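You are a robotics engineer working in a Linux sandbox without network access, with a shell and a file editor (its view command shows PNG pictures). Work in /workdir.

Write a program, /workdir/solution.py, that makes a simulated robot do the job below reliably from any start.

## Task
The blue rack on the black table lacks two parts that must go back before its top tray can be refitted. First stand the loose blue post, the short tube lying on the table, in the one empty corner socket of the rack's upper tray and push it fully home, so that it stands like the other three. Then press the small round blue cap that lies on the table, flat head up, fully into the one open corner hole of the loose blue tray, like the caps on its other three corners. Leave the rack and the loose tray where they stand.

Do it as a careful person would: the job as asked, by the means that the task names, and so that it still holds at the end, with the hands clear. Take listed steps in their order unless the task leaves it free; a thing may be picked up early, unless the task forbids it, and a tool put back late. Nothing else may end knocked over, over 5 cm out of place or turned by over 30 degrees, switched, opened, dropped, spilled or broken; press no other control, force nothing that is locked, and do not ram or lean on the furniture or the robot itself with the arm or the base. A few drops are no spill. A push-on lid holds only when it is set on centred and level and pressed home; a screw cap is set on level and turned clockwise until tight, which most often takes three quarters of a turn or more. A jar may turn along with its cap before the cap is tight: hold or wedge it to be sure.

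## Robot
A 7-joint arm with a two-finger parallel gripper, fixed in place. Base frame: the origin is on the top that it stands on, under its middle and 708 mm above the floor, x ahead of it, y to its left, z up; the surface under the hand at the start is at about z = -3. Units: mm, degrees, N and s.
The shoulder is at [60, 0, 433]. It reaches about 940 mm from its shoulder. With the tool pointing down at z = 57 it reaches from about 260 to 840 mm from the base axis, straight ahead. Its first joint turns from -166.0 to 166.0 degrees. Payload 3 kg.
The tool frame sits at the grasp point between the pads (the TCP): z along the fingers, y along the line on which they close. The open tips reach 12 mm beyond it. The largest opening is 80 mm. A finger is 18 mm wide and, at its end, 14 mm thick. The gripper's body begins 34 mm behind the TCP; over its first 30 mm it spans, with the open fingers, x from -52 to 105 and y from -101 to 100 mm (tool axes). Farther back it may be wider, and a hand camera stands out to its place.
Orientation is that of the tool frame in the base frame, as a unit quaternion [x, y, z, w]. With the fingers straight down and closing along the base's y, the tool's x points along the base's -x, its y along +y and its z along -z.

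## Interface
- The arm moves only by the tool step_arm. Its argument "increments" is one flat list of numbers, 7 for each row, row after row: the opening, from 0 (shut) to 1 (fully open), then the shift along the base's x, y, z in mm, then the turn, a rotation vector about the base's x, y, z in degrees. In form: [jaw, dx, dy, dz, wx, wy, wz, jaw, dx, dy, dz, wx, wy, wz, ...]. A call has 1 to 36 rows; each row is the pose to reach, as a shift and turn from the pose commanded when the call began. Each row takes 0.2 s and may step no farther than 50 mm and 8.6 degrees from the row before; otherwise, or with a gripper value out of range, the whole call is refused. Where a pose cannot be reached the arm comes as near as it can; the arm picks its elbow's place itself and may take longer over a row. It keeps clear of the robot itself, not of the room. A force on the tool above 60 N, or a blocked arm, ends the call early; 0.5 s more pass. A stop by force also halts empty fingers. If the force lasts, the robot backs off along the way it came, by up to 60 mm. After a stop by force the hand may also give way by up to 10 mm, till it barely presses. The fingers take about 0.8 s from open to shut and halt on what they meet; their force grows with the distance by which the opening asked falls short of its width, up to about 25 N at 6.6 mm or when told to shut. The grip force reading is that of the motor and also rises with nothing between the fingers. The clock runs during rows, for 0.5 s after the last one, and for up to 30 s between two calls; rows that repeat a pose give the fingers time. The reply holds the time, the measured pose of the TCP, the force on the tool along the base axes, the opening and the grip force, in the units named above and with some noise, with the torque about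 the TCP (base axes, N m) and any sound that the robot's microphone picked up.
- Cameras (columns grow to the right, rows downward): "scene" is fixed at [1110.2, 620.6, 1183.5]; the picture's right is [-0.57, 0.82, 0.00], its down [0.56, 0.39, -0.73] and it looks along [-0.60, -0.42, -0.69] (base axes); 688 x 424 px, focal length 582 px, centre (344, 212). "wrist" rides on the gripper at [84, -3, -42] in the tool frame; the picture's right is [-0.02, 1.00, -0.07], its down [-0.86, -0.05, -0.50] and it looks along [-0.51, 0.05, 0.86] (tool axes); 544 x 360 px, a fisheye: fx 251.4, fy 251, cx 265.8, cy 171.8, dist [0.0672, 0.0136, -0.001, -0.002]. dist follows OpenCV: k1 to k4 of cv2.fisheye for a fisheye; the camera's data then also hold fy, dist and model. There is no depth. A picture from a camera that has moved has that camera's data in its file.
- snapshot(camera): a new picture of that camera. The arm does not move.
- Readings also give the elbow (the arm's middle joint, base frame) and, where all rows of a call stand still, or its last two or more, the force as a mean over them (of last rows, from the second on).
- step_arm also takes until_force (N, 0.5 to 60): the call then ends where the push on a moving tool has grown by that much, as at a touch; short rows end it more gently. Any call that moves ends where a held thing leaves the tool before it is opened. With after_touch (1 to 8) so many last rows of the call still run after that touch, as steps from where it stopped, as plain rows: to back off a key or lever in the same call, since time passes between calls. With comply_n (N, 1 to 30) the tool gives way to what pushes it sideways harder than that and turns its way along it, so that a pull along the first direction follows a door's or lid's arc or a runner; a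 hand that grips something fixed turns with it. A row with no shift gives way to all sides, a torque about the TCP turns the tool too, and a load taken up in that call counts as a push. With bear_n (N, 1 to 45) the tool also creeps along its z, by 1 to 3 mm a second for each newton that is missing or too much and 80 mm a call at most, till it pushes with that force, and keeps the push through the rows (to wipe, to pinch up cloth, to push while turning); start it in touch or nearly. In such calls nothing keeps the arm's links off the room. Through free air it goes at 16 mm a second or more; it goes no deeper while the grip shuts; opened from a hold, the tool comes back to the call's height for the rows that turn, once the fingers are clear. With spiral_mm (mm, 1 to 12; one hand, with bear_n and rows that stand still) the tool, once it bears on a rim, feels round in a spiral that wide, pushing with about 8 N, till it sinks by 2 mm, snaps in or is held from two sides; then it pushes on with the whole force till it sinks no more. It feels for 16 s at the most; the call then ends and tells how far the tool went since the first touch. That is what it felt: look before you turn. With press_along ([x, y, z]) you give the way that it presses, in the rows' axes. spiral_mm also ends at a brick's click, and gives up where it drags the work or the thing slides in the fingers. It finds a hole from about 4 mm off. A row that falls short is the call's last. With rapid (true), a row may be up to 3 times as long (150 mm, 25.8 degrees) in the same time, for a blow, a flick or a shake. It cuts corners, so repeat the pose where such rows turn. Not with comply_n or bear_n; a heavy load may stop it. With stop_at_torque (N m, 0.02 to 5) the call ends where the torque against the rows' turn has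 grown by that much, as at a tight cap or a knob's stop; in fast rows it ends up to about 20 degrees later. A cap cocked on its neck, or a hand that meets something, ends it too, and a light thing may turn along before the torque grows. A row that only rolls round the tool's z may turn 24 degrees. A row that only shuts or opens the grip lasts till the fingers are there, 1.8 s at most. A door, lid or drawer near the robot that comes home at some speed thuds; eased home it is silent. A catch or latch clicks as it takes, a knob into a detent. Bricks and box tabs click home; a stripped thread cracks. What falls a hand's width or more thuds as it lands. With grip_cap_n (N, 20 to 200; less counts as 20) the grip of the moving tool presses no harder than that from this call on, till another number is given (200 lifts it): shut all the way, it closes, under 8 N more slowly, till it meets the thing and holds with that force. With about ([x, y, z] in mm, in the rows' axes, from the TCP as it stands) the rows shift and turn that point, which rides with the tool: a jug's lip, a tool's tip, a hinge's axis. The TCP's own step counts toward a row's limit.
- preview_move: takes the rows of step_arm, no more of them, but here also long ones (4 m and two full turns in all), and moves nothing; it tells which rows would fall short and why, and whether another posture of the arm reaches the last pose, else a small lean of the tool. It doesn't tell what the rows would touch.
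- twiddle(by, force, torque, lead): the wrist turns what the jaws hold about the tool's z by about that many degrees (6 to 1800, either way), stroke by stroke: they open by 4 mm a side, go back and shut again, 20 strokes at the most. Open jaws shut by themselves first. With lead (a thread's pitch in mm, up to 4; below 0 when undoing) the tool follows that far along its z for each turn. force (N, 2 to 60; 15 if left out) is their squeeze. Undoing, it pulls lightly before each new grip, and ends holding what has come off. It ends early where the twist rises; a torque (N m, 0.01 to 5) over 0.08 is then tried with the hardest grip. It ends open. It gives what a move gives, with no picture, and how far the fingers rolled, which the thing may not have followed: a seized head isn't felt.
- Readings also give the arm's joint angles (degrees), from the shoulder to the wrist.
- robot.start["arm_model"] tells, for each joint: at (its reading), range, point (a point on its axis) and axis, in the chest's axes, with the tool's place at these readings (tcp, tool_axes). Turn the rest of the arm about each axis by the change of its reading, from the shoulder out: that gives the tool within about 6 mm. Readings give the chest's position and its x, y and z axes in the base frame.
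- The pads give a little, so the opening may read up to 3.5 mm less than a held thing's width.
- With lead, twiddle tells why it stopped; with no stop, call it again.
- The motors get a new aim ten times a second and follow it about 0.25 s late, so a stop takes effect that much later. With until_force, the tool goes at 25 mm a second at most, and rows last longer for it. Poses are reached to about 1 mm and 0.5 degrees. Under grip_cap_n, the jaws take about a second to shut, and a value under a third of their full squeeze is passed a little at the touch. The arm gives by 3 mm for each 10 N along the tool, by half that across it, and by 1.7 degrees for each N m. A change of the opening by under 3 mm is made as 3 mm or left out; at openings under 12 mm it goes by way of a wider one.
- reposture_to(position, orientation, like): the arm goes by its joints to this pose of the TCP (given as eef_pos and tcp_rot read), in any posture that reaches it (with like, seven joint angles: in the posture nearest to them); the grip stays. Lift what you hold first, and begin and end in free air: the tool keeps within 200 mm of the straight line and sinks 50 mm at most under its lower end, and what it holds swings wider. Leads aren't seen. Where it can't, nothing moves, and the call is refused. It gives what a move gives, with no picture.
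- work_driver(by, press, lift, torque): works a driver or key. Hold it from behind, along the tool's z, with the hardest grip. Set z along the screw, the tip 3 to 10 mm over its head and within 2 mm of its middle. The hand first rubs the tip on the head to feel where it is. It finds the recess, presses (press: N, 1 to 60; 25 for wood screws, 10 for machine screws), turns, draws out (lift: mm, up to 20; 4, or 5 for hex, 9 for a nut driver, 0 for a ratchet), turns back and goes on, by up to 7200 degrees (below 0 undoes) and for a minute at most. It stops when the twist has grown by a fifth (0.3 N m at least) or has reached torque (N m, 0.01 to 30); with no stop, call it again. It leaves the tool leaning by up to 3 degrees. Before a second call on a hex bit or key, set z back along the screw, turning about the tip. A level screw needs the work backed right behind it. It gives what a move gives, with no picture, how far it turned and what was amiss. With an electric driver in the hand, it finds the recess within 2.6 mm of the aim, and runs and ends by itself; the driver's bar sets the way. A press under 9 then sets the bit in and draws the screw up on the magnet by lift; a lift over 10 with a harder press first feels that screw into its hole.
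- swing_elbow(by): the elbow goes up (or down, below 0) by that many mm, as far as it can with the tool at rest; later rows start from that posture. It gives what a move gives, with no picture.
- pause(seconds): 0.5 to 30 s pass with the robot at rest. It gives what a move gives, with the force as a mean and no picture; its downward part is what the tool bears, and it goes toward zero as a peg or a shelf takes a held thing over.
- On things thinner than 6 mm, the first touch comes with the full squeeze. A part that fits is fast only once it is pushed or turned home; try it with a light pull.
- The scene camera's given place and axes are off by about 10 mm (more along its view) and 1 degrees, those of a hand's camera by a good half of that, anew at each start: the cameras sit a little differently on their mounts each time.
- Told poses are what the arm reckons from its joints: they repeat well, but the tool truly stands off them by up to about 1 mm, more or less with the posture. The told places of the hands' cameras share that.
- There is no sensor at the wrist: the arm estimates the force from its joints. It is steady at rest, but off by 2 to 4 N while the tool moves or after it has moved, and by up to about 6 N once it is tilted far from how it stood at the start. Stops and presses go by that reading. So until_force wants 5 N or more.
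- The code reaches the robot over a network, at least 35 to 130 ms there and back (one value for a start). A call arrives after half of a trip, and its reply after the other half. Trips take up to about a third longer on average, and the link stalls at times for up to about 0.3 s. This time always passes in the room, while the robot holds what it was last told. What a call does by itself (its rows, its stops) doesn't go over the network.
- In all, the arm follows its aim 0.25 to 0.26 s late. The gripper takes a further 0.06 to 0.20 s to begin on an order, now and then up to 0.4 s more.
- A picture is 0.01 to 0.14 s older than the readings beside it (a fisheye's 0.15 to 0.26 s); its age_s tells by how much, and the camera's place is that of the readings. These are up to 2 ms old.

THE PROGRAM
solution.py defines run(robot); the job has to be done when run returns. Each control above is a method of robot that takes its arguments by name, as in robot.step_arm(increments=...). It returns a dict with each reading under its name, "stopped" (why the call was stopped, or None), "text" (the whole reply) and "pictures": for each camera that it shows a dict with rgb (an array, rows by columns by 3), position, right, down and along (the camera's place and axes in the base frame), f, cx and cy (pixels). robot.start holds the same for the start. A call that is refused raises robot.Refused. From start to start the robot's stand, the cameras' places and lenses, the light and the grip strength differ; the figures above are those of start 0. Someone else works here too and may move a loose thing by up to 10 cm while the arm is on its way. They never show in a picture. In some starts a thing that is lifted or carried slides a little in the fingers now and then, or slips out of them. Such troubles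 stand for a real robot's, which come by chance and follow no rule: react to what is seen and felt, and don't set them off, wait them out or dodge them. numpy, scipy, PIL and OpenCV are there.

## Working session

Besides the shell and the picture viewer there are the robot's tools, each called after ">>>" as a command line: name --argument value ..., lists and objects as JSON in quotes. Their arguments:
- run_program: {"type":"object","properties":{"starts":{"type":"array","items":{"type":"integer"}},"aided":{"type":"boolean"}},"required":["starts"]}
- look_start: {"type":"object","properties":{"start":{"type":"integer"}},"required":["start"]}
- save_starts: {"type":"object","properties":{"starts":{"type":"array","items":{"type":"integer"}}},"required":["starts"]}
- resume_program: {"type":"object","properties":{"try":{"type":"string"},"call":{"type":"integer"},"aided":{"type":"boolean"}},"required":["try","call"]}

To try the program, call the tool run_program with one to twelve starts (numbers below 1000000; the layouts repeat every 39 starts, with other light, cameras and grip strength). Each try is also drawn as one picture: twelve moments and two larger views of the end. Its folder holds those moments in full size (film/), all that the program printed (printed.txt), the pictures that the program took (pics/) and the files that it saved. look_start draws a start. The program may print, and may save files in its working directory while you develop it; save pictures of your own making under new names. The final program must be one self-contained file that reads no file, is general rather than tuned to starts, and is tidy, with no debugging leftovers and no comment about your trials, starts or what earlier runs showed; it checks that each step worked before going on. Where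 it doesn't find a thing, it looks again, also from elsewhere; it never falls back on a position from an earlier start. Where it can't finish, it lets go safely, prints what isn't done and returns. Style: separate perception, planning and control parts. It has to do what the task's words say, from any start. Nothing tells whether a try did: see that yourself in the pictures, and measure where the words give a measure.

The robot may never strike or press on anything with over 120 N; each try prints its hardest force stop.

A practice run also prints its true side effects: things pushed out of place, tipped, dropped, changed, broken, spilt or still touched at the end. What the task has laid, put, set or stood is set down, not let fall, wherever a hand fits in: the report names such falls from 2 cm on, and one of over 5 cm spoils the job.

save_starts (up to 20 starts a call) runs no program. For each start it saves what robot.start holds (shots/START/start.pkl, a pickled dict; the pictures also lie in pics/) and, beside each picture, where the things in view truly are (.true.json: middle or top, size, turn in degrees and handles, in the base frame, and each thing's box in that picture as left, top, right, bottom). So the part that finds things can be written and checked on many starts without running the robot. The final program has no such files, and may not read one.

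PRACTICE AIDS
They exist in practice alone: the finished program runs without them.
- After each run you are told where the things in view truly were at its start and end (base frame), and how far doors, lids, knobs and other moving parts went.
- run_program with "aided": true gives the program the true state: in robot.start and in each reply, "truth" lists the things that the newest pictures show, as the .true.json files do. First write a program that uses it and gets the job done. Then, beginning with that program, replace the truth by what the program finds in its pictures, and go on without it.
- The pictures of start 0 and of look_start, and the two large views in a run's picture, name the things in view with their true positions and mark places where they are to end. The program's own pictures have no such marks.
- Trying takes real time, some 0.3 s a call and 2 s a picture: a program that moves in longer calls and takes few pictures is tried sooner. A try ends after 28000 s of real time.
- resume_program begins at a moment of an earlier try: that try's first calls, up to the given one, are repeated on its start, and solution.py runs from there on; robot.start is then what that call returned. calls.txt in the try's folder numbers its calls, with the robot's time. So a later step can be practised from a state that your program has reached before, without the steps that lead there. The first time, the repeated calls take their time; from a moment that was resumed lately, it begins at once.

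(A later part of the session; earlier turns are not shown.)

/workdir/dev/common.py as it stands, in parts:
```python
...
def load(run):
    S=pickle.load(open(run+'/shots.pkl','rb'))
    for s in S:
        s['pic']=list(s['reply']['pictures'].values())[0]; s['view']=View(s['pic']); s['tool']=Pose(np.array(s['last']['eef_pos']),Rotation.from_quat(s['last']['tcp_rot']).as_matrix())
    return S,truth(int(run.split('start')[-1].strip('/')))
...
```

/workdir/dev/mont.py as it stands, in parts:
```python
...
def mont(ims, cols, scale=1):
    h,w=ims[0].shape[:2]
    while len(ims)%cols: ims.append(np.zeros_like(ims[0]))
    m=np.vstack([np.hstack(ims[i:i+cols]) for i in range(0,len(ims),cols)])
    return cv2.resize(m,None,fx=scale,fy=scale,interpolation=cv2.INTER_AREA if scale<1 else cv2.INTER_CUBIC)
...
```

```bash
cd /workdir && cat src/2_fine.py src/3_plan.py
```

```text
# --------------------------------------------------------------------------
# Perception: exact outlines
#
# A shape gives points on its outline as seen from an eye, with the outline's
# tangents and outward directions there, and a copy of itself changed by a few
# numbers. Its edges are looked for across that outline and then fitted.
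# --------------------------------------------------------------------------

def ring_directions(first, second, angles):
    angles = np.radians(angles)[:, None]
    return (np.cos(angles) * first + np.sin(angles) * second,
            np.cos(angles) * second - np.sin(angles) * first)


@dataclass
class Hole:
    """A corner hole's mouth. Only its outer arc is round: the rims cut into the rest."""
    centre: np.ndarray
    outward: float
    radius: float = HOLE_RADIUS

    def outline(self, eye):
        out, along = ring_directions(heading(self.outward), heading(self.outward + 90),
                                     np.linspace(-100, 100, 31))
        return self.centre + self.radius * out, along, out

    def changed(self, by):
        return replace(self, centre=self.centre + by[:3], radius=self.radius + by[3])

    @staticmethod
    def edge_strength(slope, blue_slope, rough):
        return slope[1] + slope[2]


@dataclass
class Cap:
    """The cap's head, by the middle of its top."""
    centre: np.ndarray
    radius: float = CAP_RADIUS

    def outline(self, eye):
        out, along = ring_directions(heading(0), heading(90), np.arange(0, 360, 10))
        points = self.centre + self.radius * out
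        near_side = np.sum((eye - points) * out, axis=1) > 0
        return points - np.outer(np.where(near_side, CAP_HEAD, CAP_HEAD / 3), UP), along, out

    def changed(self, by):
        return replace(self, centre=self.centre + by[:3], radius=self.radius + by[3])

    @staticmethod
    def edge_strength(slope, blue_slope, rough):
        return -100 * blue_slope if rough else np.linalg.norm(slope, axis=0)


@dataclass
class Post:
    """A post, by the middle of its foot and the direction to its head."""
    foot: np.ndarray
    axis: np.ndarray
    radius: float = POST_RADIUS
    shown: float = POST_LENGTH

    @property
    def centre(self):
        return self.foot + self.axis * POST_LENGTH / 2

    @property
    def head(self):
        return self.foot + self.axis * POST_LENGTH

    def reversed(self):
        return replace(self, foot=self.head, axis=-self.axis)

    def outline(self, eye):
        offset = eye - self.foot
        height = offset @ self.axis
        offset = offset - height * self.axis
        front = unit(offset)
        side = np.cross(self.axis, front)
        graze = np.degrees(np.arccos(min(self.radius / np.linalg.norm(offset), 1.0)))
        stations = self.foot + np.outer(np.linspace(3, self.shown - 3, 24), self.axis)
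        parts = [(stations + self.radius * out, self.axis, out)
                 for out in ring_directions(front, side, [-graze, graze])[0]]
        ends = [(self.foot, -self.axis, height < 0), (self.head, self.axis, height > POST_LENGTH)]
        for end, facing, open_to_eye in ends[:1 if self.shown < POST_LENGTH else 2]:
            out, along = ring_directions(front, side, np.linspace(-50, 50, 9) + 180 * open_to_eye)
            parts.append((end + self.radius * out, along, facing))
        return [np.vstack(arrays) for arrays in zip(*(np.broadcast_arrays(*p) for p in parts))]

    def changed(self, by):
        return replace(self, foot=self.foot + by[:3], radius=self.radius + by[3],
                       axis=unit(self.axis + by[4:] / POST_LENGTH))

    edge_strength = staticmethod(Cap.edge_strength)


class Edges:
    """The strongest edge across each point of a shape's outline, within `reach` pixels."""

    def __init__(self, view, shape, reach):
        self.view, self.eye = view, view.eye
        points, along, out = shape.outline(self.eye)
        pixels = view.project(points)
        normals = unit(view.project(points + 0.1 * along) - pixels)[:, ::-1] * [1, -1]
        leaving = view.project(points + 0.1 * out) - pixels
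        self.normals = normals * np.where(np.sum(normals * leaving, axis=1) < 0, -1, 1)[:, None]
        offsets = np.arange(-reach - 2, reach + 2.01, 0.125)
        lines = pixels[:, None] + offsets[:, None] * self.normals[:, None]
        profiles = np.array([interpolate(image, lines)
                             for image in (*cv2.split(view.rgb), view.blue)])
        slopes = 8 * gaussian_filter1d(profiles, 6.0, order=1, axis=-1, mode="nearest")
        strength = shape.edge_strength(slopes[:3], slopes[3], reach > 3)[:, 16:-16]
        best = strength.argmax(axis=1)
        self.pixels = lines[np.arange(len(best)), best + 16]
        self.found = ((best > 0) & (best < strength.shape[1] - 1) & (strength.max(axis=1) > 2.5)
                      & view.shows(self.pixels))

    def errors(self, shape, view=None):
        """How many pixels a shape's outline lies from the edges that were found."""
        pixels = (view or self.view).project(shape.outline(self.eye)[0])
        return np.sum((pixels - self.pixels) * self.normals, axis=1)[self.found]

    def agreement(self, shape):
        """The share of the outline that lies on an edge."""
        return np.sum(abs(self.errors(shape)) < 0.8) / len(self.found)


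def soften(errors, scale):
    """Errors whose squares grow only slowly beyond `scale`, so that stray edges count little."""
    return np.sign(errors) * np.sqrt(np.log1p((errors / scale) ** 2))


def track(view, shape, freedom, reaches=(6, 2.5, 2)):
    """Fit a shape to one picture; the rows of `freedom` are the likely changes of its numbers."""
    freedom = np.asarray(freedom, float)
    amounts = np.zeros(len(freedom))
    for reach in reaches:
        edges = Edges(view, shape.changed(amounts @ freedom), reach)
        for scale in (reach / 2, max(reach / 8, 0.4)):
            amounts = least_squares(lambda x: np.concatenate(
                [soften(edges.errors(shape.changed(x @ freedom)), scale), x]), amounts, ftol=1e-4).x
    return shape.changed(amounts @ freedom), edges


def calibrate(sightings, shape):
    """The hand camera's true mount and a shape's place, from its edges in several views."""
    spread = np.array([5.0, 5.0, 5.0, 0.5, 0.5, 0.5])

    def residuals(x):
        errors = [edges.errors(shape.changed(x[6:]), edges.view.mounted(x[:6]))
                  for edges in sightings]
        return np.concatenate([soften(np.concatenate(errors), 2.0) / 2, x[:6] / spread, x[9:]])

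    x = least_squares(residuals, np.zeros(10)).x
    return x[:6], shape.changed(x[6:])


def spot_hole(view, guess, reach):
    """The likeness and place of the best dark, blue-rimmed disc near a guess."""
    plan = Plan(view, guess.centre, reach + 20.0, 0.7)
    light = np.log(np.nan_to_num(view.sample(view.rgb[..., 1:].sum(axis=2), plan.points)) + 30)
    x, y = plan.stencil(BOSS_RADIUS)
    radius, sector = np.hypot(x, y), np.floor(np.arctan2(y, x) / np.pi * 4) % 8

    def mean(stencil):
        return cv2.filter2D(light, -1, stencil / stencil.sum())

    rim = (radius > HOLE_RADIUS) & (radius < BOSS_RADIUS)
    mouth = (radius > HOLE_RADIUS - 5) & (radius < HOLE_RADIUS - 1.5)
    steps = np.array([mean(rim & (sector == k)) - mean(mouth & (sector == k)) for k in range(8)])
    likeness = np.sort(steps, axis=0)[:4].mean(axis=0) * (plan.mean_blue(rim, -5.0) > 0.2)
    likeness[np.linalg.norm(plan.points - guess.centre, axis=-1) > reach] = 0
    score, centre, _ = plan.peak(likeness)
    return score, replace(guess, centre=centre)


# --------------------------------------------------------------------------
# Planning: free room
# --------------------------------------------------------------------------

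def box_points(low, high, spacing=18.0):
    ticks = [np.linspace(a, b, int(np.ceil((b - a) / spacing)) + 1) for a, b in zip(low, high)]
    return np.stack(np.meshgrid(*ticks), axis=-1).reshape(-1, 3)


# The gripper's body, its plug, its camera and the wrist, in tool axes.
HAND_POINTS = np.vstack([box_points((-28, -101, -95), (28, 101, -34)),
                         box_points((-52, -25, -95), (-28, 25, -34)),
                         box_points((28, -28, -85), (110, 28, -34)),
                         box_points((-42, -42, -290), (42, 42, -95), 28.0)])


def finger_points(gap):
    finger = box_points((-FINGER_HALF_WIDTH, gap / 2, -34),
                        (FINGER_HALF_WIDTH, gap / 2 + 16, TIP_REACH), 9.0)
    return np.vstack([finger, finger * [1, -1, 1]])


@dataclass
class Block:
    """An upright box that stands on the table: the pose of its top and its half widths."""
    top: Pose
    half: tuple

    def distance(self, points):
        local = self.top.to_local(points)
        beyond = np.column_stack([abs(local[:, :2]) - self.half, local[:, 2]])
        outside = np.linalg.norm(np.maximum(beyond, 0), axis=1)
        return (outside + np.minimum(beyond.max(axis=1), 0)).min()


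ROBOT_STAND = Block(Pose(np.array([-22.0, 22.0, 100.0]), np.eye(3)), (192.0, 192.0))


@dataclass
class Layout:
    """What is known of the work place."""
    table: float
    rack: Shelf
    tray: Shelf
    socket: int = None

    def blocks(self):
        shelves = [Block(shelf.frame, CORNERS[0] + BOSS_RADIUS)
                   for shelf in (self.rack, self.tray)]
        posts = [Block(Pose(corner + UP * (POST_LENGTH - SOCKET_DEPTH), np.eye(3)), (10, 10))
                 for index, corner in enumerate(self.rack.corners()) if index != self.socket]
        return shelves + posts + [ROBOT_STAND]

    def clearance(self, points):
        return min(block.distance(points) for block in self.blocks())

    def rack_front(self):
        """The middle and outward normal of the rack's side that faces the loose tray."""
        corners = self.rack.corners()
        middles = (corners + np.roll(corners, 1, axis=0)) / 2
        normals = unit(middles - self.rack.top)
        side = np.argmax(normals @ (self.tray.top - self.rack.top))
        return middles[side], normals[side]

    def before_rack(self, points):
        """How far points keep from the room beside and behind the rack, which is not surveyed."""
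        middle, normal = self.rack_front()
        return (points - middle) @ normal

    def work_spot(self):
        return at_height((self.rack.top + self.tray.top) / 2, self.table)


# --------------------------------------------------------------------------
# Planning: postures and routes
# --------------------------------------------------------------------------

class Kinematics:
    """The arm's model, with a choice of posture that keeps the joints off their limits."""

    def __init__(self, start):
        model = start["arm_model"]
        chest = Pose(np.array(start["chest position"]), np.array(start["chest axes"]).T)
        self.home = np.array(model["at"])
        self.low, self.high = np.array(model["range"]).T
        self.pivots = chest.to_base(model["point"])
        axes = unit(model["axis"]) @ chest.axes.T
        self.cross = np.array([np.cross(np.eye(3), axis) for axis in axes])
        self.tool = Pose(chest.to_base(model["tcp"]), chest.axes @ np.array(model["tool_axes"]).T)

    def forward(self, joints):
        """The tool's pose and the elbow's place."""
        angles = np.radians(joints - self.home)[:, None, None]
        turns = (np.eye(3) + np.sin(angles) * self.cross
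                 + (1 - np.cos(angles)) * self.cross @ self.cross)
        axes, shift, pivots = np.eye(3), np.zeros(3), []
        for turn, pivot in zip(turns, self.pivots):
            pivots.append(axes @ pivot + shift)
            axes = axes @ turn
            shift = pivots[-1] - axes @ pivot
        return Pose(axes @ self.tool.position + shift, axes @ self.tool.axes), pivots[3]

    def toward_base(self, point):
        return bearing(self.pivots[0] - point)

    def solve(self, pose, layout, seed, near, pull):
        """The cost and joints of a good posture for a pose, drawn toward the joints `near`."""
        middle, normal = layout.rack_front()

        def residuals(joints):
            tool, elbow = self.forward(joints)
            margin = np.minimum(joints - self.low, self.high - joints)
            return np.concatenate([
                tool.position - pose.position, 200 * (tool.axes - pose.axes).ravel(),
                np.maximum(24 - margin, 0) / 7, (joints - near) * pull,
                [(800 - elbow[2]) / 300, max(170 - (elbow - middle) @ normal, 0) / 30]])

        fit = least_squares(residuals, np.clip(seed, self.low + 1, self.high - 1),
                            bounds=(self.low, self.high), ftol=1e-3, max_nfev=60)
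        return fit.cost, fit.x

    def posture(self, pose, layout, joints):
        """The cost and joints of the best posture for a pose, coming from `joints`."""
        facing = bearing(pose.position - self.pivots[0])
        seeds = [joints] + [np.array([facing, 25, 0, 140, twist, 25, roll])
                            for twist in (-90, 0, 90) for roll in (-130, 40)]
        return min((self.solve(pose, layout, seed, joints, 1 / 150) for seed in seeds),
                   key=lambda fit: fit[0])

    def nearest(self, pose, layout, joints):
        return self.solve(pose, layout, joints, joints, 1 / 20)[1]


def route_clearance(kinematics, layout, postures, load):
    """The least room that the hand and its load have while the joints run through the postures."""
    points = np.vstack([HAND_POINTS, load])
    least = np.inf
    for first, last in zip(postures, postures[1:]):
        for joints in np.linspace(first, last, 3 + int(abs(last - first).max() / 3)):
            swept = kinematics.forward(joints)[0].to_base(points)
            least = min(least, layout.clearance(swept), swept[:, 2].min() - layout.table)
    return least


def plan_route(kinematics, layout, joints, goal, goal_joints, load):
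    """Stops (pose, joints) that lead to the goal clear of the rack, the tray and the table."""
    here = kinematics.forward(joints)[0]
    halfway_joints = (joints + goal_joints) / 2
    halfway = Pose((here.position + goal.position) / 2, kinematics.forward(halfway_joints)[0].axes)
    at_ends = [route_clearance(kinematics, layout, [end, end], load)
               for end in (joints, goal_joints)]
    wanted = min(35.0, min(at_ends) - 4)

    def raised(pose, near, z):
        stop = Pose(at_height(pose.position, max(z, pose.position[2])), pose.axes)
        return stop, kinematics.nearest(stop, layout, near)

    def detours():
        yield []
        yield [raised(halfway, halfway_joints, layout.table)]
        for z in layout.table + np.array([200.0, 320.0, 440.0, 520.0]):
            stops = [raised(here, joints, z), raised(halfway, halfway_joints, z),
                     raised(goal, goal_joints, z)]
            yield from (stops[:1], stops[2:], stops[1:2], stops[::2], stops)

    for detour in detours():
        route = detour + [(goal, goal_joints)]
        postures = [joints] + [posture for _, posture in route]
        if route_clearance(kinematics, layout, postures, load) >= wanted:
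            return route
    raise Setback("there is no clear way for the arm")


def aim_camera(camera, target, axes, distance, ahead=(0.0, 0.0)):
    """The tool pose with these axes at which the hand camera sees the target from `distance`,
    `ahead` degrees right of and below the middle of its picture."""
    sight = unit([*np.tan(np.radians(ahead)), 1.0])
    return Pose(target - axes @ camera.to_base(sight * distance), axes)
```

```bash
cd /workdir && cat src/4_control.py dev/build.sh dev/log.py dev/common.py dev/e4.py dev/t2.py dev/view.py dev/tr.py dev/mont.py
```

```text
# --------------------------------------------------------------------------
# Control
# --------------------------------------------------------------------------

class Arm:
    """Moves the robot and keeps its last reading."""

    MAX_ROWS = 36

    def __init__(self, robot):
        self.robot = robot
        self.reading = robot.start
        self.kinematics = Kinematics(robot.start)
        self.opening = MAX_GAP

    @property
    def pose(self):
        return Pose(np.array(self.reading["eef_pos"], float),
                    Rotation.from_quat(self.reading["tcp_rot"]).as_matrix())

    @property
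    def joints(self):
        return np.array(self.reading["joint angles"], float)

    @property
    def gap(self):
        return self.reading["finger_gap"]

    @property
    def height(self):
        return self.reading["eef_pos"][2]

    def step(self, shift, turn=(0.0, 0.0, 0.0), stride=30.0, rest=0, **options):
        """Shift and turn the tool in even rows, then rest; tells why it was stopped, if it was."""
        change = np.concatenate([shift, turn])
        left = max(1, int(np.ceil(max(np.linalg.norm(shift) / stride, np.linalg.norm(turn) / 6))))
        change = change / left
        while left:
            count = min(left, self.MAX_ROWS - rest)
            left -= count
            steps = list(range(1, count + 1)) + [count] * (0 if left else rest)
            rows = [[self.opening / MAX_GAP, *(change * step)] for step in steps]
            self.reading = self.robot.step_arm(increments=np.ravel(rows).tolist(), **options)
            if self.reading["stopped"]:
                break
        return self.reading["stopped"]

    def move(self, goal, stride=30.0, rest=0):
        """Go straight to a pose through free air."""
        here = self.pose
        stopped = self.step(goal.position - here.position, rotvec(goal.axes @ here.axes.T),
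                            stride, rest)
        if stopped:
            raise Setback(stopped)
        if np.linalg.norm(goal.position - self.pose.position) > 10:
            raise Setback("the arm cannot reach a pose")

    def settle(self, goal, tolerance=0.35):
        """Go to a pose and correct what the arm falls short by."""
        for _ in range(3):
            self.move(goal, rest=1)
            if np.linalg.norm(level(goal.position - self.pose.position)) < tolerance:
                break

    def travel(self, goal, layout, load=(), suited_to=None):
        """Go to a pose around the obstacles, in a posture that suits the work that follows."""
        joints = self.kinematics.posture(suited_to or goal, layout, self.joints)[1]
        if suited_to:
            joints = self.kinematics.nearest(goal, layout, joints)
        load = np.vstack([finger_points(self.gap), np.reshape(load, (-1, 3))])
        for pose, like in plan_route(self.kinematics, layout, self.joints, goal, joints, load):
            try:
                self.reading = self.robot.reposture_to(
                    position=pose.position.tolist(), like=like.tolist(),
                    orientation=Rotation.from_matrix(pose.axes).as_quat().tolist())
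            except self.robot.Refused as refusal:
                raise Setback(f"a move was refused: {refusal}") from refusal
            if self.reading["stopped"]:
                raise Setback(self.reading["stopped"])

    def set_gap(self, gap):
        self.opening = gap
        self.step(np.zeros(3))

    def feel_down(self, distance, force, stride=1.5):
        """Sink until the push has grown by `force`; tells whether it did."""
        return bool(self.step(-UP * distance, stride=stride, until_force=force))

    def picture(self, camera):
        """A picture taken with the arm at rest."""
        self.reading = self.robot.pause(seconds=0.5)
        return self.robot.snapshot(camera=camera)["pictures"][camera]


#!/bin/bash
# usage: build.sh [job file] ; with the development wrapper
cd /workdir; cat src/0_head.py src/1_coarse.py $(ls src/2_*.py 2>/dev/null) src/3_*.py src/4_control.py "${@:-src/5_job.py}" dev/log.py > solution.py; python3 -m py_compile solution.py

# ---- development wrapper
import pickle, time as _time
np.set_printoptions(suppress=True, precision=1, linewidth=200)
SHOTS=[]
class Spy:
    def __init__(s, robot):
        s._r=robot; s.start=robot.start; s.Refused=robot.Refused; s.last=robot.start; s.tag=''; s.log=open('log.txt','w'); s.n=0
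    def __getattr__(s,name):
        f=getattr(s._r,name)
        def call(**kw):
            s.n+=1
            try: r=f(**kw)
            except s.Refused as e:
                print(s.n,name,'REFUSED',e,kw,file=s.log,flush=True); raise
            if name=='snapshot':
                SHOTS.append(dict(tag=s.tag or str(s.n),n=s.n,reply=r,last={k:v for k,v in s.last.items() if k!='pictures'})); print(s.n,'snap',s.tag,file=s.log,flush=True)
            else:
                s.last=r
                ex={k:(np.round(v).astype(int).tolist() if k=='like' else v) for k,v in kw.items() if k not in('increments','position','orientation','seconds')}
                if 'increments' in kw: ex['d']=np.round(kw['increments'][-6:-3],1).tolist()
                print(s.n,name[:5],r['time'],r['eef_pos'],'F',r['contact_force'],'g',r['finger_gap'],'q',np.round(r['joint angles']).astype(int).tolist(),ex,(r['stopped'] or '')[:75],file=s.log,flush=True)
            return r
        return call
_run=run
def run(robot):
    spy=Spy(robot)
    try: _run(spy)
    finally:
        pickle.dump(SHOTS,open('shots.pkl','wb')); pickle.dump(robot.start,open('start.pkl','wb'))
import sys,pickle,json,time,glob,os,numpy as np
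sys.path.insert(0,'/workdir/dev')
from mont import mont
for f in sorted(glob.glob('/workdir/src/[0-5]*.py')): exec(compile(open(f).read(),f,'exec'))
np.set_printoptions(suppress=True,precision=2,linewidth=200)
FIXED=('blue middle tray','blue top tray','blue post','long black post','black middle tray','blue corner cap')
def rough(T):
    t=[t for t in T if t['name']=='blue top tray'][0]; r=[t for t in T if t['name']=='blue middle tray'][0]
    d=np.array(r['centre'])-t['centre']
    return np.array([*t['centre'][:2],t['centre'][2]-35,bearing(d)-bearing([200,594])])
def wpose(x): return Pose(x[:3],rotation(UP*x[3]))
def nominal():
    if os.path.exists('/workdir/dev/nom.pkl'): return pickle.load(open('/workdir/dev/nom.pkl','rb'))
    obs={}
    for p in glob.glob('/workdir/shots/*'):
        s=int(p.split('/')[-1])%39
        for c in('scene','wrist'): obs.setdefault(s,[]).extend(json.load(open(f'{p}/pics/000_{c}.true.json'))['things'])
    X={s:rough(T) for s,T in obs.items()}; pts=[]; O=[]
    for s,T in obs.items():
        for c in {tuple(t['centre']) for t in T if t['name'] in FIXED}:
            l=wpose(X[s]).to_local(c); k=[i for i,q in enumerate(pts) if np.linalg.norm(q-l)<12]
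            if not k: pts.append(l); k=[len(pts)-1]
            O.append((s,k[0],np.array(c)))
    pts=np.array(pts)
    for it in range(5):
        for k in range(len(pts)): pts[k]=np.mean([wpose(X[s]).to_local(c) for s,j,c in O if j==k],axis=0)
        for s in X: X[s]=least_squares(lambda x:np.concatenate([wpose(x).to_base(pts[j])-c for t,j,c in O if t==s]),X[s]).x
    pickle.dump((X,pts),open('/workdir/dev/nom.pkl','wb')); return X,pts
NX,NP=nominal()
def near(l): return NP[np.argmin(np.linalg.norm(NP-l,axis=1))]
def truth(s):
    x=NX[s%39]; W=wpose(x); tb=x[2]+near([0,0,35])[2]-35
    return dict(yaw=x[3],table=tb,sock=at_height(W.to_base(near([79,462,119])),tb+238),cap=at_height(W.to_base(near([0,290,5])),tb+10.4),
      post=W.to_base(near([120,257,10])),hole=at_height(W.to_base(near([-98,150,67])+near([98,-150,67])-near([-98,-150,67])),tb+70),W=W)
def load(run):
    S=pickle.load(open(run+'/shots.pkl','rb'))
    for s in S:
        s['pic']=list(s['reply']['pictures'].values())[0]; s['view']=View(s['pic']); s['tool']=Pose(np.array(s['last']['eef_pos']),Rotation.from_quat(s['last']['tcp_rot']).as_matrix())
    return S,truth(int(run.split('start')[-1].strip('/')))
def draw(view,shape,edges=None,size=200,pad=10):
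    px=view.project(shape.outline(view.eye)[0]); c=(px.max(0)+px.min(0))/2; r=(px.max(0)-px.min(0)).max()/2*1.25+pad; k=size/(2*r)
    M=np.array([[k,0,size/2-k*c[0]],[0,k,size/2-k*c[1]]]); im=cv2.warpAffine(np.ascontiguousarray(view.rgb[...,::-1]),M,(size,size),flags=cv2.INTER_CUBIC)
    im=np.clip(im*255/max(np.percentile(im,99),80),0,255).astype(np.uint8)
    for p in px: cv2.circle(im,tuple(((M@[*p,1])*8).astype(int).tolist()),6,(0,0,255),-1,cv2.LINE_AA,3)
    if edges:
        for p in edges.pixels[edges.found]: cv2.circle(im,tuple(((M@[*p,1])*8).astype(int).tolist()),3,(0,255,255),-1,cv2.LINE_AA,3)
    return im
def run(robot):
    arm=Arm(robot)
    rack,tray=find_shelves(View(robot.start['pictures']['scene']),TABLE_GUESS)
    T=robot.start['truth']
    t=[t for t in T if t['name']=='blue top tray'][0]; r=[t for t in T if t['name']=='blue middle tray'][0]
    d=np.array(r['centre'])-t['centre']; yaw=bearing(d)-bearing([200,594]); table=t['centre'][2]-35
    o=at_height(t['centre'],table); W=lambda x,y,z:o+x*heading(yaw)+y*heading(yaw+90)+z*UP
    L=Layout(table,Shelf(W(200,594,238),yaw-9.3,238),Shelf(W(0,0,70),yaw,70),2)
    told=View(robot.start['pictures']['wrist']).told; P=arm.pose
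    cam=Pose(P.to_local(told.position),P.axes.T@told.axes)
    def snap(tag): robot.tag=tag; arm.picture('wrist')
    if L.before_rack(P.position)<150: arm.step(heading(yaw-135)*100)
    arm.travel(aim_camera(cam,W(70,290,0),hand_axes(yaw-15,30),500),L); snap('over')
    S=L.rack.corners()[2]; base=arm.kinematics.toward_base(S)
    for i,(side,lean,dist,ahead) in enumerate([(0,20,200,(0,0)),(0,10,105,(0,5)),(-80,10,105,(0,5)),(-80,-15,130,(0,-15)),(90,10,105,(0,5)),(170,10,105,(0,5)),(170,10,230,(25,0))]):
        arm.travel(aim_camera(cam,S,hand_axes(base+side,lean),dist+15,ahead),L); snap(f'sock{i}')
    C=W(0,290,10); base=arm.kinematics.toward_base(C)
    for i,(side,lean,dist,ahead) in enumerate([(90,10,170,(0,-10)),(0,30,170,(25,0)),(0,0,150,(0,-15)),(-80,10,170,(0,-10))]):
        arm.travel(aim_camera(cam,C,hand_axes(base+side,lean),dist,ahead),L); snap(f'cap{i}')
    G=Pose(W(120,277,15),hand_axes(yaw-90,15)); arm.set_gap(44)
    arm.travel(G.shifted(UP*70),L,suited_to=G); snap('pre')
    arm.move(G.shifted(UP*6)); arm.feel_down(14,6); arm.step(UP*1.0); snap('open'); arm.set_gap(0); snap('shut')
    end=arm.pose.to_local(W(120,194,9.8)); ax=arm.pose.axes.T@heading(yaw+90); load=end+np.outer(np.linspace(0,126,8),ax)
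    arm.move(G.shifted(UP*80)); snap('lift')
    A=hand_axes(L.rack.outward(2),-75); I=Pose(S-A@end,A)
    arm.travel(I.shifted(UP*90),L,load,suited_to=I); snap('hover')
    A2=hand_axes(L.rack.outward(2),-50)
    for s in (-1,1):
        arm.move(Pose(S+UP*35+A[:,1]*30*s-A2@end,A2)); snap(f'st{s}')
    arm.settle(I.shifted(UP*12)); snap('low')
exec(open('/workdir/dev/common.py').read())
print(near([79,462,119]),near([0,290,5]),near([120,257,10]),near([-98,150,67]),near([0,0,35]),near([200,594,200]),near([272,430,287]))
ims=[]
for run in sorted(glob.glob('runs/010*')):
    S,T=load(run); print(run)
    for kind in('sock','cap'):
        E=[];o=''
        for s in S:
            if not s['tag'].startswith(kind): continue
            v=s['view']; sc=0
            if kind=='sock': sc,h=spot_hole(v,Hole(T['sock'],T['yaw']-144.3),20); h,e=track(v,h,np.diag([3,3,0,.3]),(3,2))
            else: h,e=track(v,Cap(T['cap']),np.diag([9,9,0,.3]),(16,6,2.5,2))
            E.append(e); o+=f' [{sc:.2f} {e.agreement(h):.2f} r{h.radius:.2f}]'; ims.append(draw(v,h,e,140))
        m,h=calibrate(E,h); print(o); print('  mount',m,'err',h.centre-T[kind],'r',round(h.radius,2),'rms',np.array([np.sqrt(np.mean(e.errors(h,e.view.mounted(m))**2)) for e in E]))
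cv2.imwrite('pics/v.png',mont(ims,11))
import sys,pickle,cv2,numpy as np
sys.path.insert(0,'dev')
from mont import mont
S=pickle.load(open(sys.argv[1]+'/shots.pkl','rb'))
ims=[]
for s in S:
    for c,p in s['reply']['pictures'].items():
        im=cv2.resize(p['rgb'][...,::-1].copy(),(544,360)); cv2.putText(im,s['tag'],(5,20),0,.7,(0,255,255),2); ims.append(im)
cv2.imwrite('pics/v.png',mont(ims,3,1))
import sys,pickle,numpy as np
from scipy.spatial.transform import Rotation as Rot
for run in sys.argv[1:]:
  for s in pickle.load(open(run+'/shots.pkl','rb')):
    p=np.array(s['last']['eef_pos']); R=Rot.from_quat(s['last']['tcp_rot']).as_matrix()
    c=[t for t in s['reply']['truth'] if t['name'] in('blue post','blue corner cap')]
    t=min(c,key=lambda t:np.linalg.norm(p-t['centre']))
    print(s['tag'],p,t['name'],t['centre'],t['yaw'],t['tilt'],t['foot_top_z'],'in tool',(R.T@(t['centre']-p)).round(1))
import pickle, numpy as np, cv2, sys
def mont(ims, cols, scale=1):
    h,w=ims[0].shape[:2]
    while len(ims)%cols: ims.append(np.zeros_like(ims[0]))
    m=np.vstack([np.hstack(ims[i:i+cols]) for i in range(0,len(ims),cols)])
    return cv2.resize(m,None,fx=scale,fy=scale,interpolation=cv2.INTER_AREA if scale<1 else cv2.INTER_CUBIC)
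if __name__=='__main__':
    for k,rng in enumerate([range(0,12),range(12,24),range(24,39)]):
        ims=[]
        for s in rng:
            d=pickle.load(open(f'shots/{s}/start.pkl','rb'))
            im=d['pictures']['scene']['rgb'][...,::-1].copy()
            im=cv2.resize(im,(688,424))
            cv2.putText(im,str(s),(5,30),0,1,(0,255,255),2)
            ims.append(im)
        cv2.imwrite(f'pics/m{k}.png',mont(ims,3,0.75))
```

```bash
cd /workdir && python3 dev/view.py runs/010_start13 && ls runs/010_start13 runs/011_start28 && cat runs/010_start13/log.txt | cut -c1-220
```

```text
runs/010_start13:
calls.txt
film
film.png
log.txt
pics
printed.txt
shots.pkl
solution.py
start.pkl

runs/011_start28:
calls.txt
film
film.png
log.txt
printed.txt
shots.pkl
solution.py
start.pkl
1 step_ 7.2 [411.7, 44.8, 435.9] F [-0.5, -1.6, 0.2] g 80.1 q [5, -35, 2, 152, 1, 64, 6] {'d': [-2.9, 100.0, 0.0]} 
2 repos 8.6 [305.2, 124.4, 400.2] F [0.8, -1.3, 0.5] g 80.1 q [18, -27, 9, 148, 1, 89, -7] {'like': [19, -27, 9, 148, 1, 89, -6]} 
3 pause 9.7 [305.4, 124.2, 400.2] F [0.7, -1.3, 0.4] g 80.1 q [18, -27, 9, 148, 1, 89, -7] {} 
4 snap over
5 repos 11.1 [446.4, -3.0, 359.4] F [-1.0, -0.2, 0.4] g 80.1 q [3, -10, -3, 139, 0, 72, 0] {'like': [4, -11, -4, 139, 0, 71, 1]} 
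6 pause 12.2 [446.0, -1.8, 359.1] F [-1.3, -0.2, 0.1] g 80.1 q [3, -11, -3, 139, 0, 71, 1] {} 
7 snap sock0
8 repos 13.8 [459.2, -5.4, 269.4] F [-0.1, 0.4, -0.1] g 80.1 q [3, -4, -3, 149, 0, 45, 1] {'like': [3, -4, -3, 149, 0, 45, 0]} 
9 pause 14.8 [459.2, -5.4, 269.5] F [-0.1, 0.3, -0.1] g 80.1 q [3, -4, -3, 149, 0, 45, 1] {} 
10 snap sock1
11 repos 17.2 [443.7, -25.2, 269.2] F [0.2, 0.6, -1.0] g 80.1 q [-26, -10, 20, 156, 22, 38, 58] {'like': [-27, -10, 22, 156, 22, 38, 57]} 
12 pause 18.3 [443.4, -24.6, 269.3] F [0.1, 0.2, -1.0] g 80.1 q [-25, -10, 20, 156, 22, 38, 58] {} 
13 snap sock2
14 repos 20.1 [445.9, -19.3, 324.7] F [0.3, 0.3, -1.3] g 80.1 q [-10, -19, 12, 157, -17, 41, 95] {'like': [-9, -19, 11, 157, -17, 41, 95]} 
15 pause 21.2 [445.9, -19.3, 324.5] F [0.3, 0.3, -1.3] g 80.1 q [-10, -19, 12, 157, -17, 41, 95] {} 
16 snap sock3
17 repos 25.9 [439.4, 12.8, 269.5] F [0.9, -1.0, 0.1] g 80.1 q [47, -14, -46, 157, -33, 38, -59] {'like': [50, -15, -49, 157, -35, 39, -58]} 
18 pause 27.0 [439.2, 12.8, 269.2] F [0.9, -1.1, -0.1] g 80.1 q [47, -14, -46, 157, -34, 38, -59] {} 
19 snap sock4
20 repos 29.8 [421.7, -3.5, 269.0] F [1.2, -0.6, 0.6] g 80.1 q [45, -25, -56, 166, -50, 27, -135] {'like': [45, -25, -55, 166, -50, 27, -135]} 
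21 pause 30.9 [421.6, -3.5, 268.9] F [1.3, -0.5, 0.6] g 80.1 q [45, -25, -56, 166, -50, 27, -135] {} 
22 snap sock5
23 repos 32.5 [475.3, 87.4, 369.4] F [0.2, 0.0, -0.5] g 80.1 q [49, -25, -37, 152, -29, 43, -135] {'like': [50, -26, -38, 152, -29, 43, -135]} 
24 pause 33.6 [475.4, 87.5, 369.5] F [0.3, -0.1, -0.5] g 80.1 q [49, -25, -37, 152, -29, 43, -135] {} 
25 snap sock6
26 repos 36.7 [350.0, 195.0, 101.8] F [1.2, 0.4, 1.0] g 80.1 q [89, 32, -34, 154, 63, 9, -123] {'like': [93, 33, -37, 153, 67, 12, -126]} 
27 pause 37.8 [350.0, 195.0, 101.8] F [1.1, 0.4, 1.0] g 80.1 q [89, 32, -34, 154, 63, 9, -123] {} 
28 snap cap0
29 repos 41.1 [437.3, 126.8, 71.0] F [-0.5, 0.6, 0.5] g 80.1 q [57, 42, -32, 130, 27, 49, -27] {'like': [59, 43, -34, 129, 29, 49, -28]} 
30 pause 42.2 [437.2, 127.0, 71.0] F [-0.7, 0.8, 0.4] g 80.1 q [57, 42, -32, 130, 27, 49, -27] {} 
31 snap cap1
32 repos 44.2 [398.0, 189.4, 93.8] F [-0.1, -1.0, -0.8] g 80.1 q [49, 27, -10, 150, 48, 6, -36] {'like': [47, 27, -8, 150, 47, 5, -35]} 
33 pause 45.3 [398.0, 189.4, 93.6] F [-0.1, -1.0, -0.8] g 80.1 q [49, 27, -10, 150, 48, 6, -36] {} 
34 snap cap2
35 repos 47.6 [392.3, 146.8, 102.4] F [0.0, 0.2, -1.0] g 80.1 q [49, 24, -18, 150, 66, 19, 19] {'like': [48, 24, -17, 150, 66, 18, 19]} 
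36 pause 48.6 [392.4, 146.9, 102.4] F [0.0, 0.2, -1.0] g 80.1 q [49, 24, -18, 150, 66, 19, 19] {} 
37 snap cap3
38 step_ 50.0 [392.4, 146.9, 102.4] F [0.0, 0.2, -1.0] g 44.1 q [49, 24, -18, 150, 66, 19, 19] {'d': [0.0, 0.0, 0.0]} 
39 repos 52.0 [277.3, 91.0, 77.9] F [-0.1, -1.0, -1.3] g 44.1 q [44, 24, -12, 161, 94, 19, -18] {'like': [43, 24, -10, 161, 94, 19, -18]} 
40 pause 53.0 [277.0, 90.7, 78.3] F [-0.6, -1.0, -1.5] g 44.1 q [44, 24, -12, 161, 94, 19, -18] {} 
41 snap pre
42 step_ 54.3 [277.7, 90.3, 13.7] F [-1.0, 0.7, 0.9] g 44.1 q [43, 40, -10, 151, 109, 22, -32] {'d': [0.2, -0.0, -64.3]} 
43 step_ 56.4 [277.0, 90.0, 7.4] F [-0.6, 0.3, 1.0] g 44.1 q [43, 41, -10, 150, 110, 23, -34] {'until_force': 6, 'd': [-0.0, -0.0, -14.0]} stopped in row 7: the force on the tool changed by as much as was asked; th
44 step_ 57.2 [277.3, 90.1, 8.7] F [-0.2, 0.0, 0.1] g 44.1 q [43, 41, -10, 151, 110, 23, -34] {'d': [0.0, 0.0, 1.0]} 
45 pause 58.3 [277.2, 90.1, 8.6] F [-0.3, 0.0, 0.2] g 44.1 q [43, 41, -10, 151, 110, 23, -34] {} 
46 snap open
47 step_ 60.1 [276.9, 90.9, 8.4] F [-0.6, -0.3, 0.2] g 18.3 q [43, 41, -10, 151, 110, 23, -34] {'d': [0.0, 0.0, 0.0]} 
48 pause 61.2 [276.9, 90.9, 8.4] F [-0.6, -0.3, 0.2] g 18.3 q [43, 41, -10, 151, 110, 23, -34] {} 
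49 snap shut
50 step_ 62.6 [277.5, 90.0, 88.3] F [0.6, 0.5, -0.6] g 18.3 q [43, 21, -11, 163, 90, 18, -15] {'d': [0.3, -0.2, 79.6]} 
51 pause 63.7 [277.7, 90.1, 87.9] F [0.5, 0.4, -0.4] g 18.3 q [43, 21, -11, 163, 90, 18, -15] {} 
52 snap lift
53 reposture_to REFUSED it found no way there; nothing moved {'position': [277.85021364755573, 89.54673727940832, 313.0], 'like': [-13.07222450834803, -51.49338318603335, 32.294893638626725, 173.9999991839365, 38.8196546
```

View /workdir/pics/v.png

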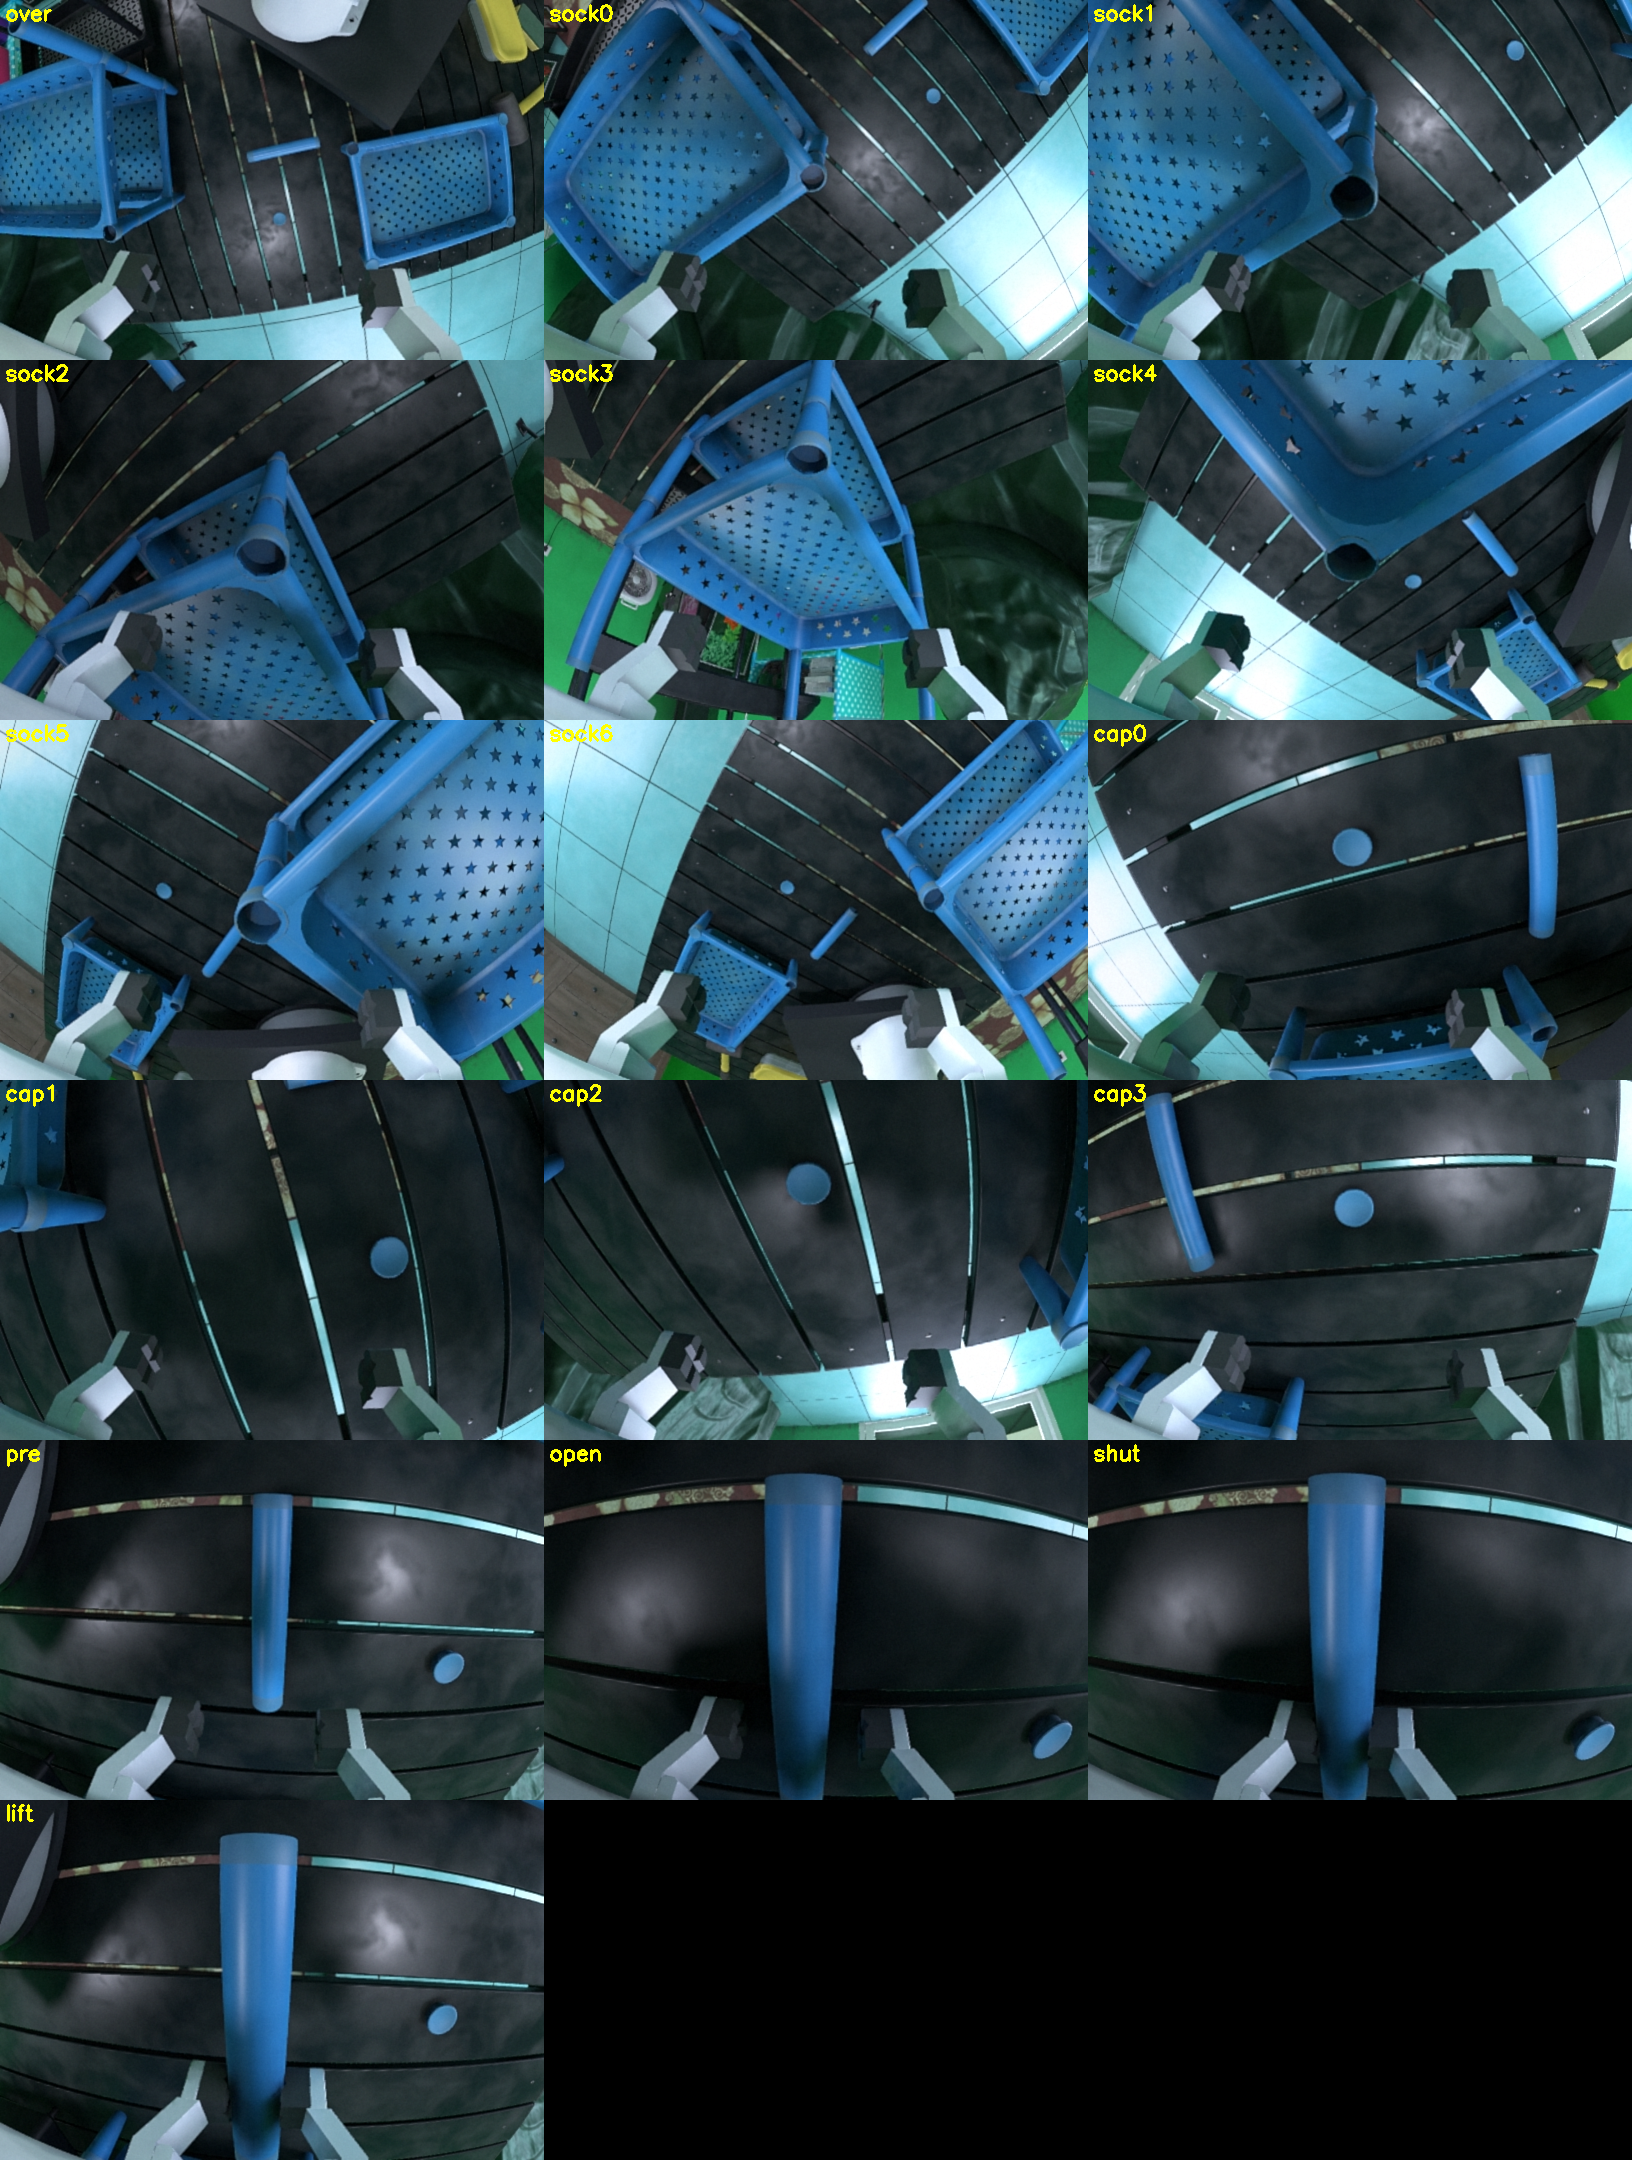

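View /workdir/start0/pics/000_scene.png

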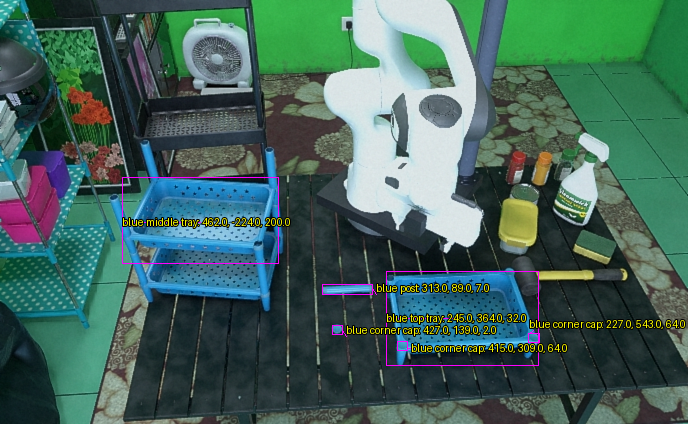

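```bash
cd /workdir && cat > dev/v2.py <<'EOF'
import sys,pickle,cv2,numpy as np,glob,re
sys.path.insert(0,'dev')
from mont import mont
ims=[]
for run in sys.argv[3:]:
  for s in pickle.load(open(run+'/shots.pkl','rb')):
    if not re.fullmatch(sys.argv[1],s['tag']): continue
    for c,p in s['reply']['pictures'].items():
        im=cv2.resize(p['rgb'][...,::-1].copy(),(544,360)); cv2.putText(im,run.split('/')[1]+' '+s['tag'],(5,20),0,.6,(0,255,255),2); ims.append(im)
print(len(ims))
cv2.imwrite('pics/v.png',mont(ims,int(sys.argv[2]),min(1,3/int(sys.argv[2]))))
EOF
for r in runs/010* runs/011* runs/00[348]*; do python3 -c "
import pickle,sys
print('$r',[s['tag'] for s in pickle.load(open('$r/shots.pkl','rb'))])"; done; python3 dev/v2.py 'over|hover|low' 3 runs/010* runs/011*
```

```text
runs/010_start13 ['over', 'sock0', 'sock1', 'sock2', 'sock3', 'sock4', 'sock5', 'sock6', 'cap0', 'cap1', 'cap2', 'cap3', 'pre', 'open', 'shut', 'lift']
runs/010_start17 ['over', 'sock0', 'sock1', 'sock2', 'sock3', 'sock4', 'sock5', 'sock6', 'cap0', 'cap1', 'cap2', 'cap3', 'pre', 'open', 'shut', 'lift', 'hover', 'st-1', 'st1', 'low']
runs/010_start21 ['over', 'sock0', 'sock1', 'sock2', 'sock3', 'sock4', 'sock5', 'sock6', 'cap0', 'cap1', 'cap2', 'cap3', 'pre', 'open', 'shut', 'lift', 'hover', 'st-1', 'st1', 'low']
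runs/010_start28 ['over', 'sock0', 'sock1', 'sock2', 'sock3', 'sock4', 'sock5', 'sock6', 'cap0', 'cap1', 'cap2', 'cap3', 'pre', 'open', 'shut', 'lift']
runs/011_start28 []
runs/003_start0 ['over', 'post', 'post2', 'hole', 'cap', 'sock', 'sock2', 'sc', 'side', 'sc']
runs/004_start0 ['open', 'shut', 'lift', 'side', 'side12', 'side5', 'sc']
runs/008_start0 ['aligned', 'pushed', 'back', 'cap', 'cap0', 'cap1', 'cap2', 'hole', 'hole2', 'touch', 'pushed']
8
```

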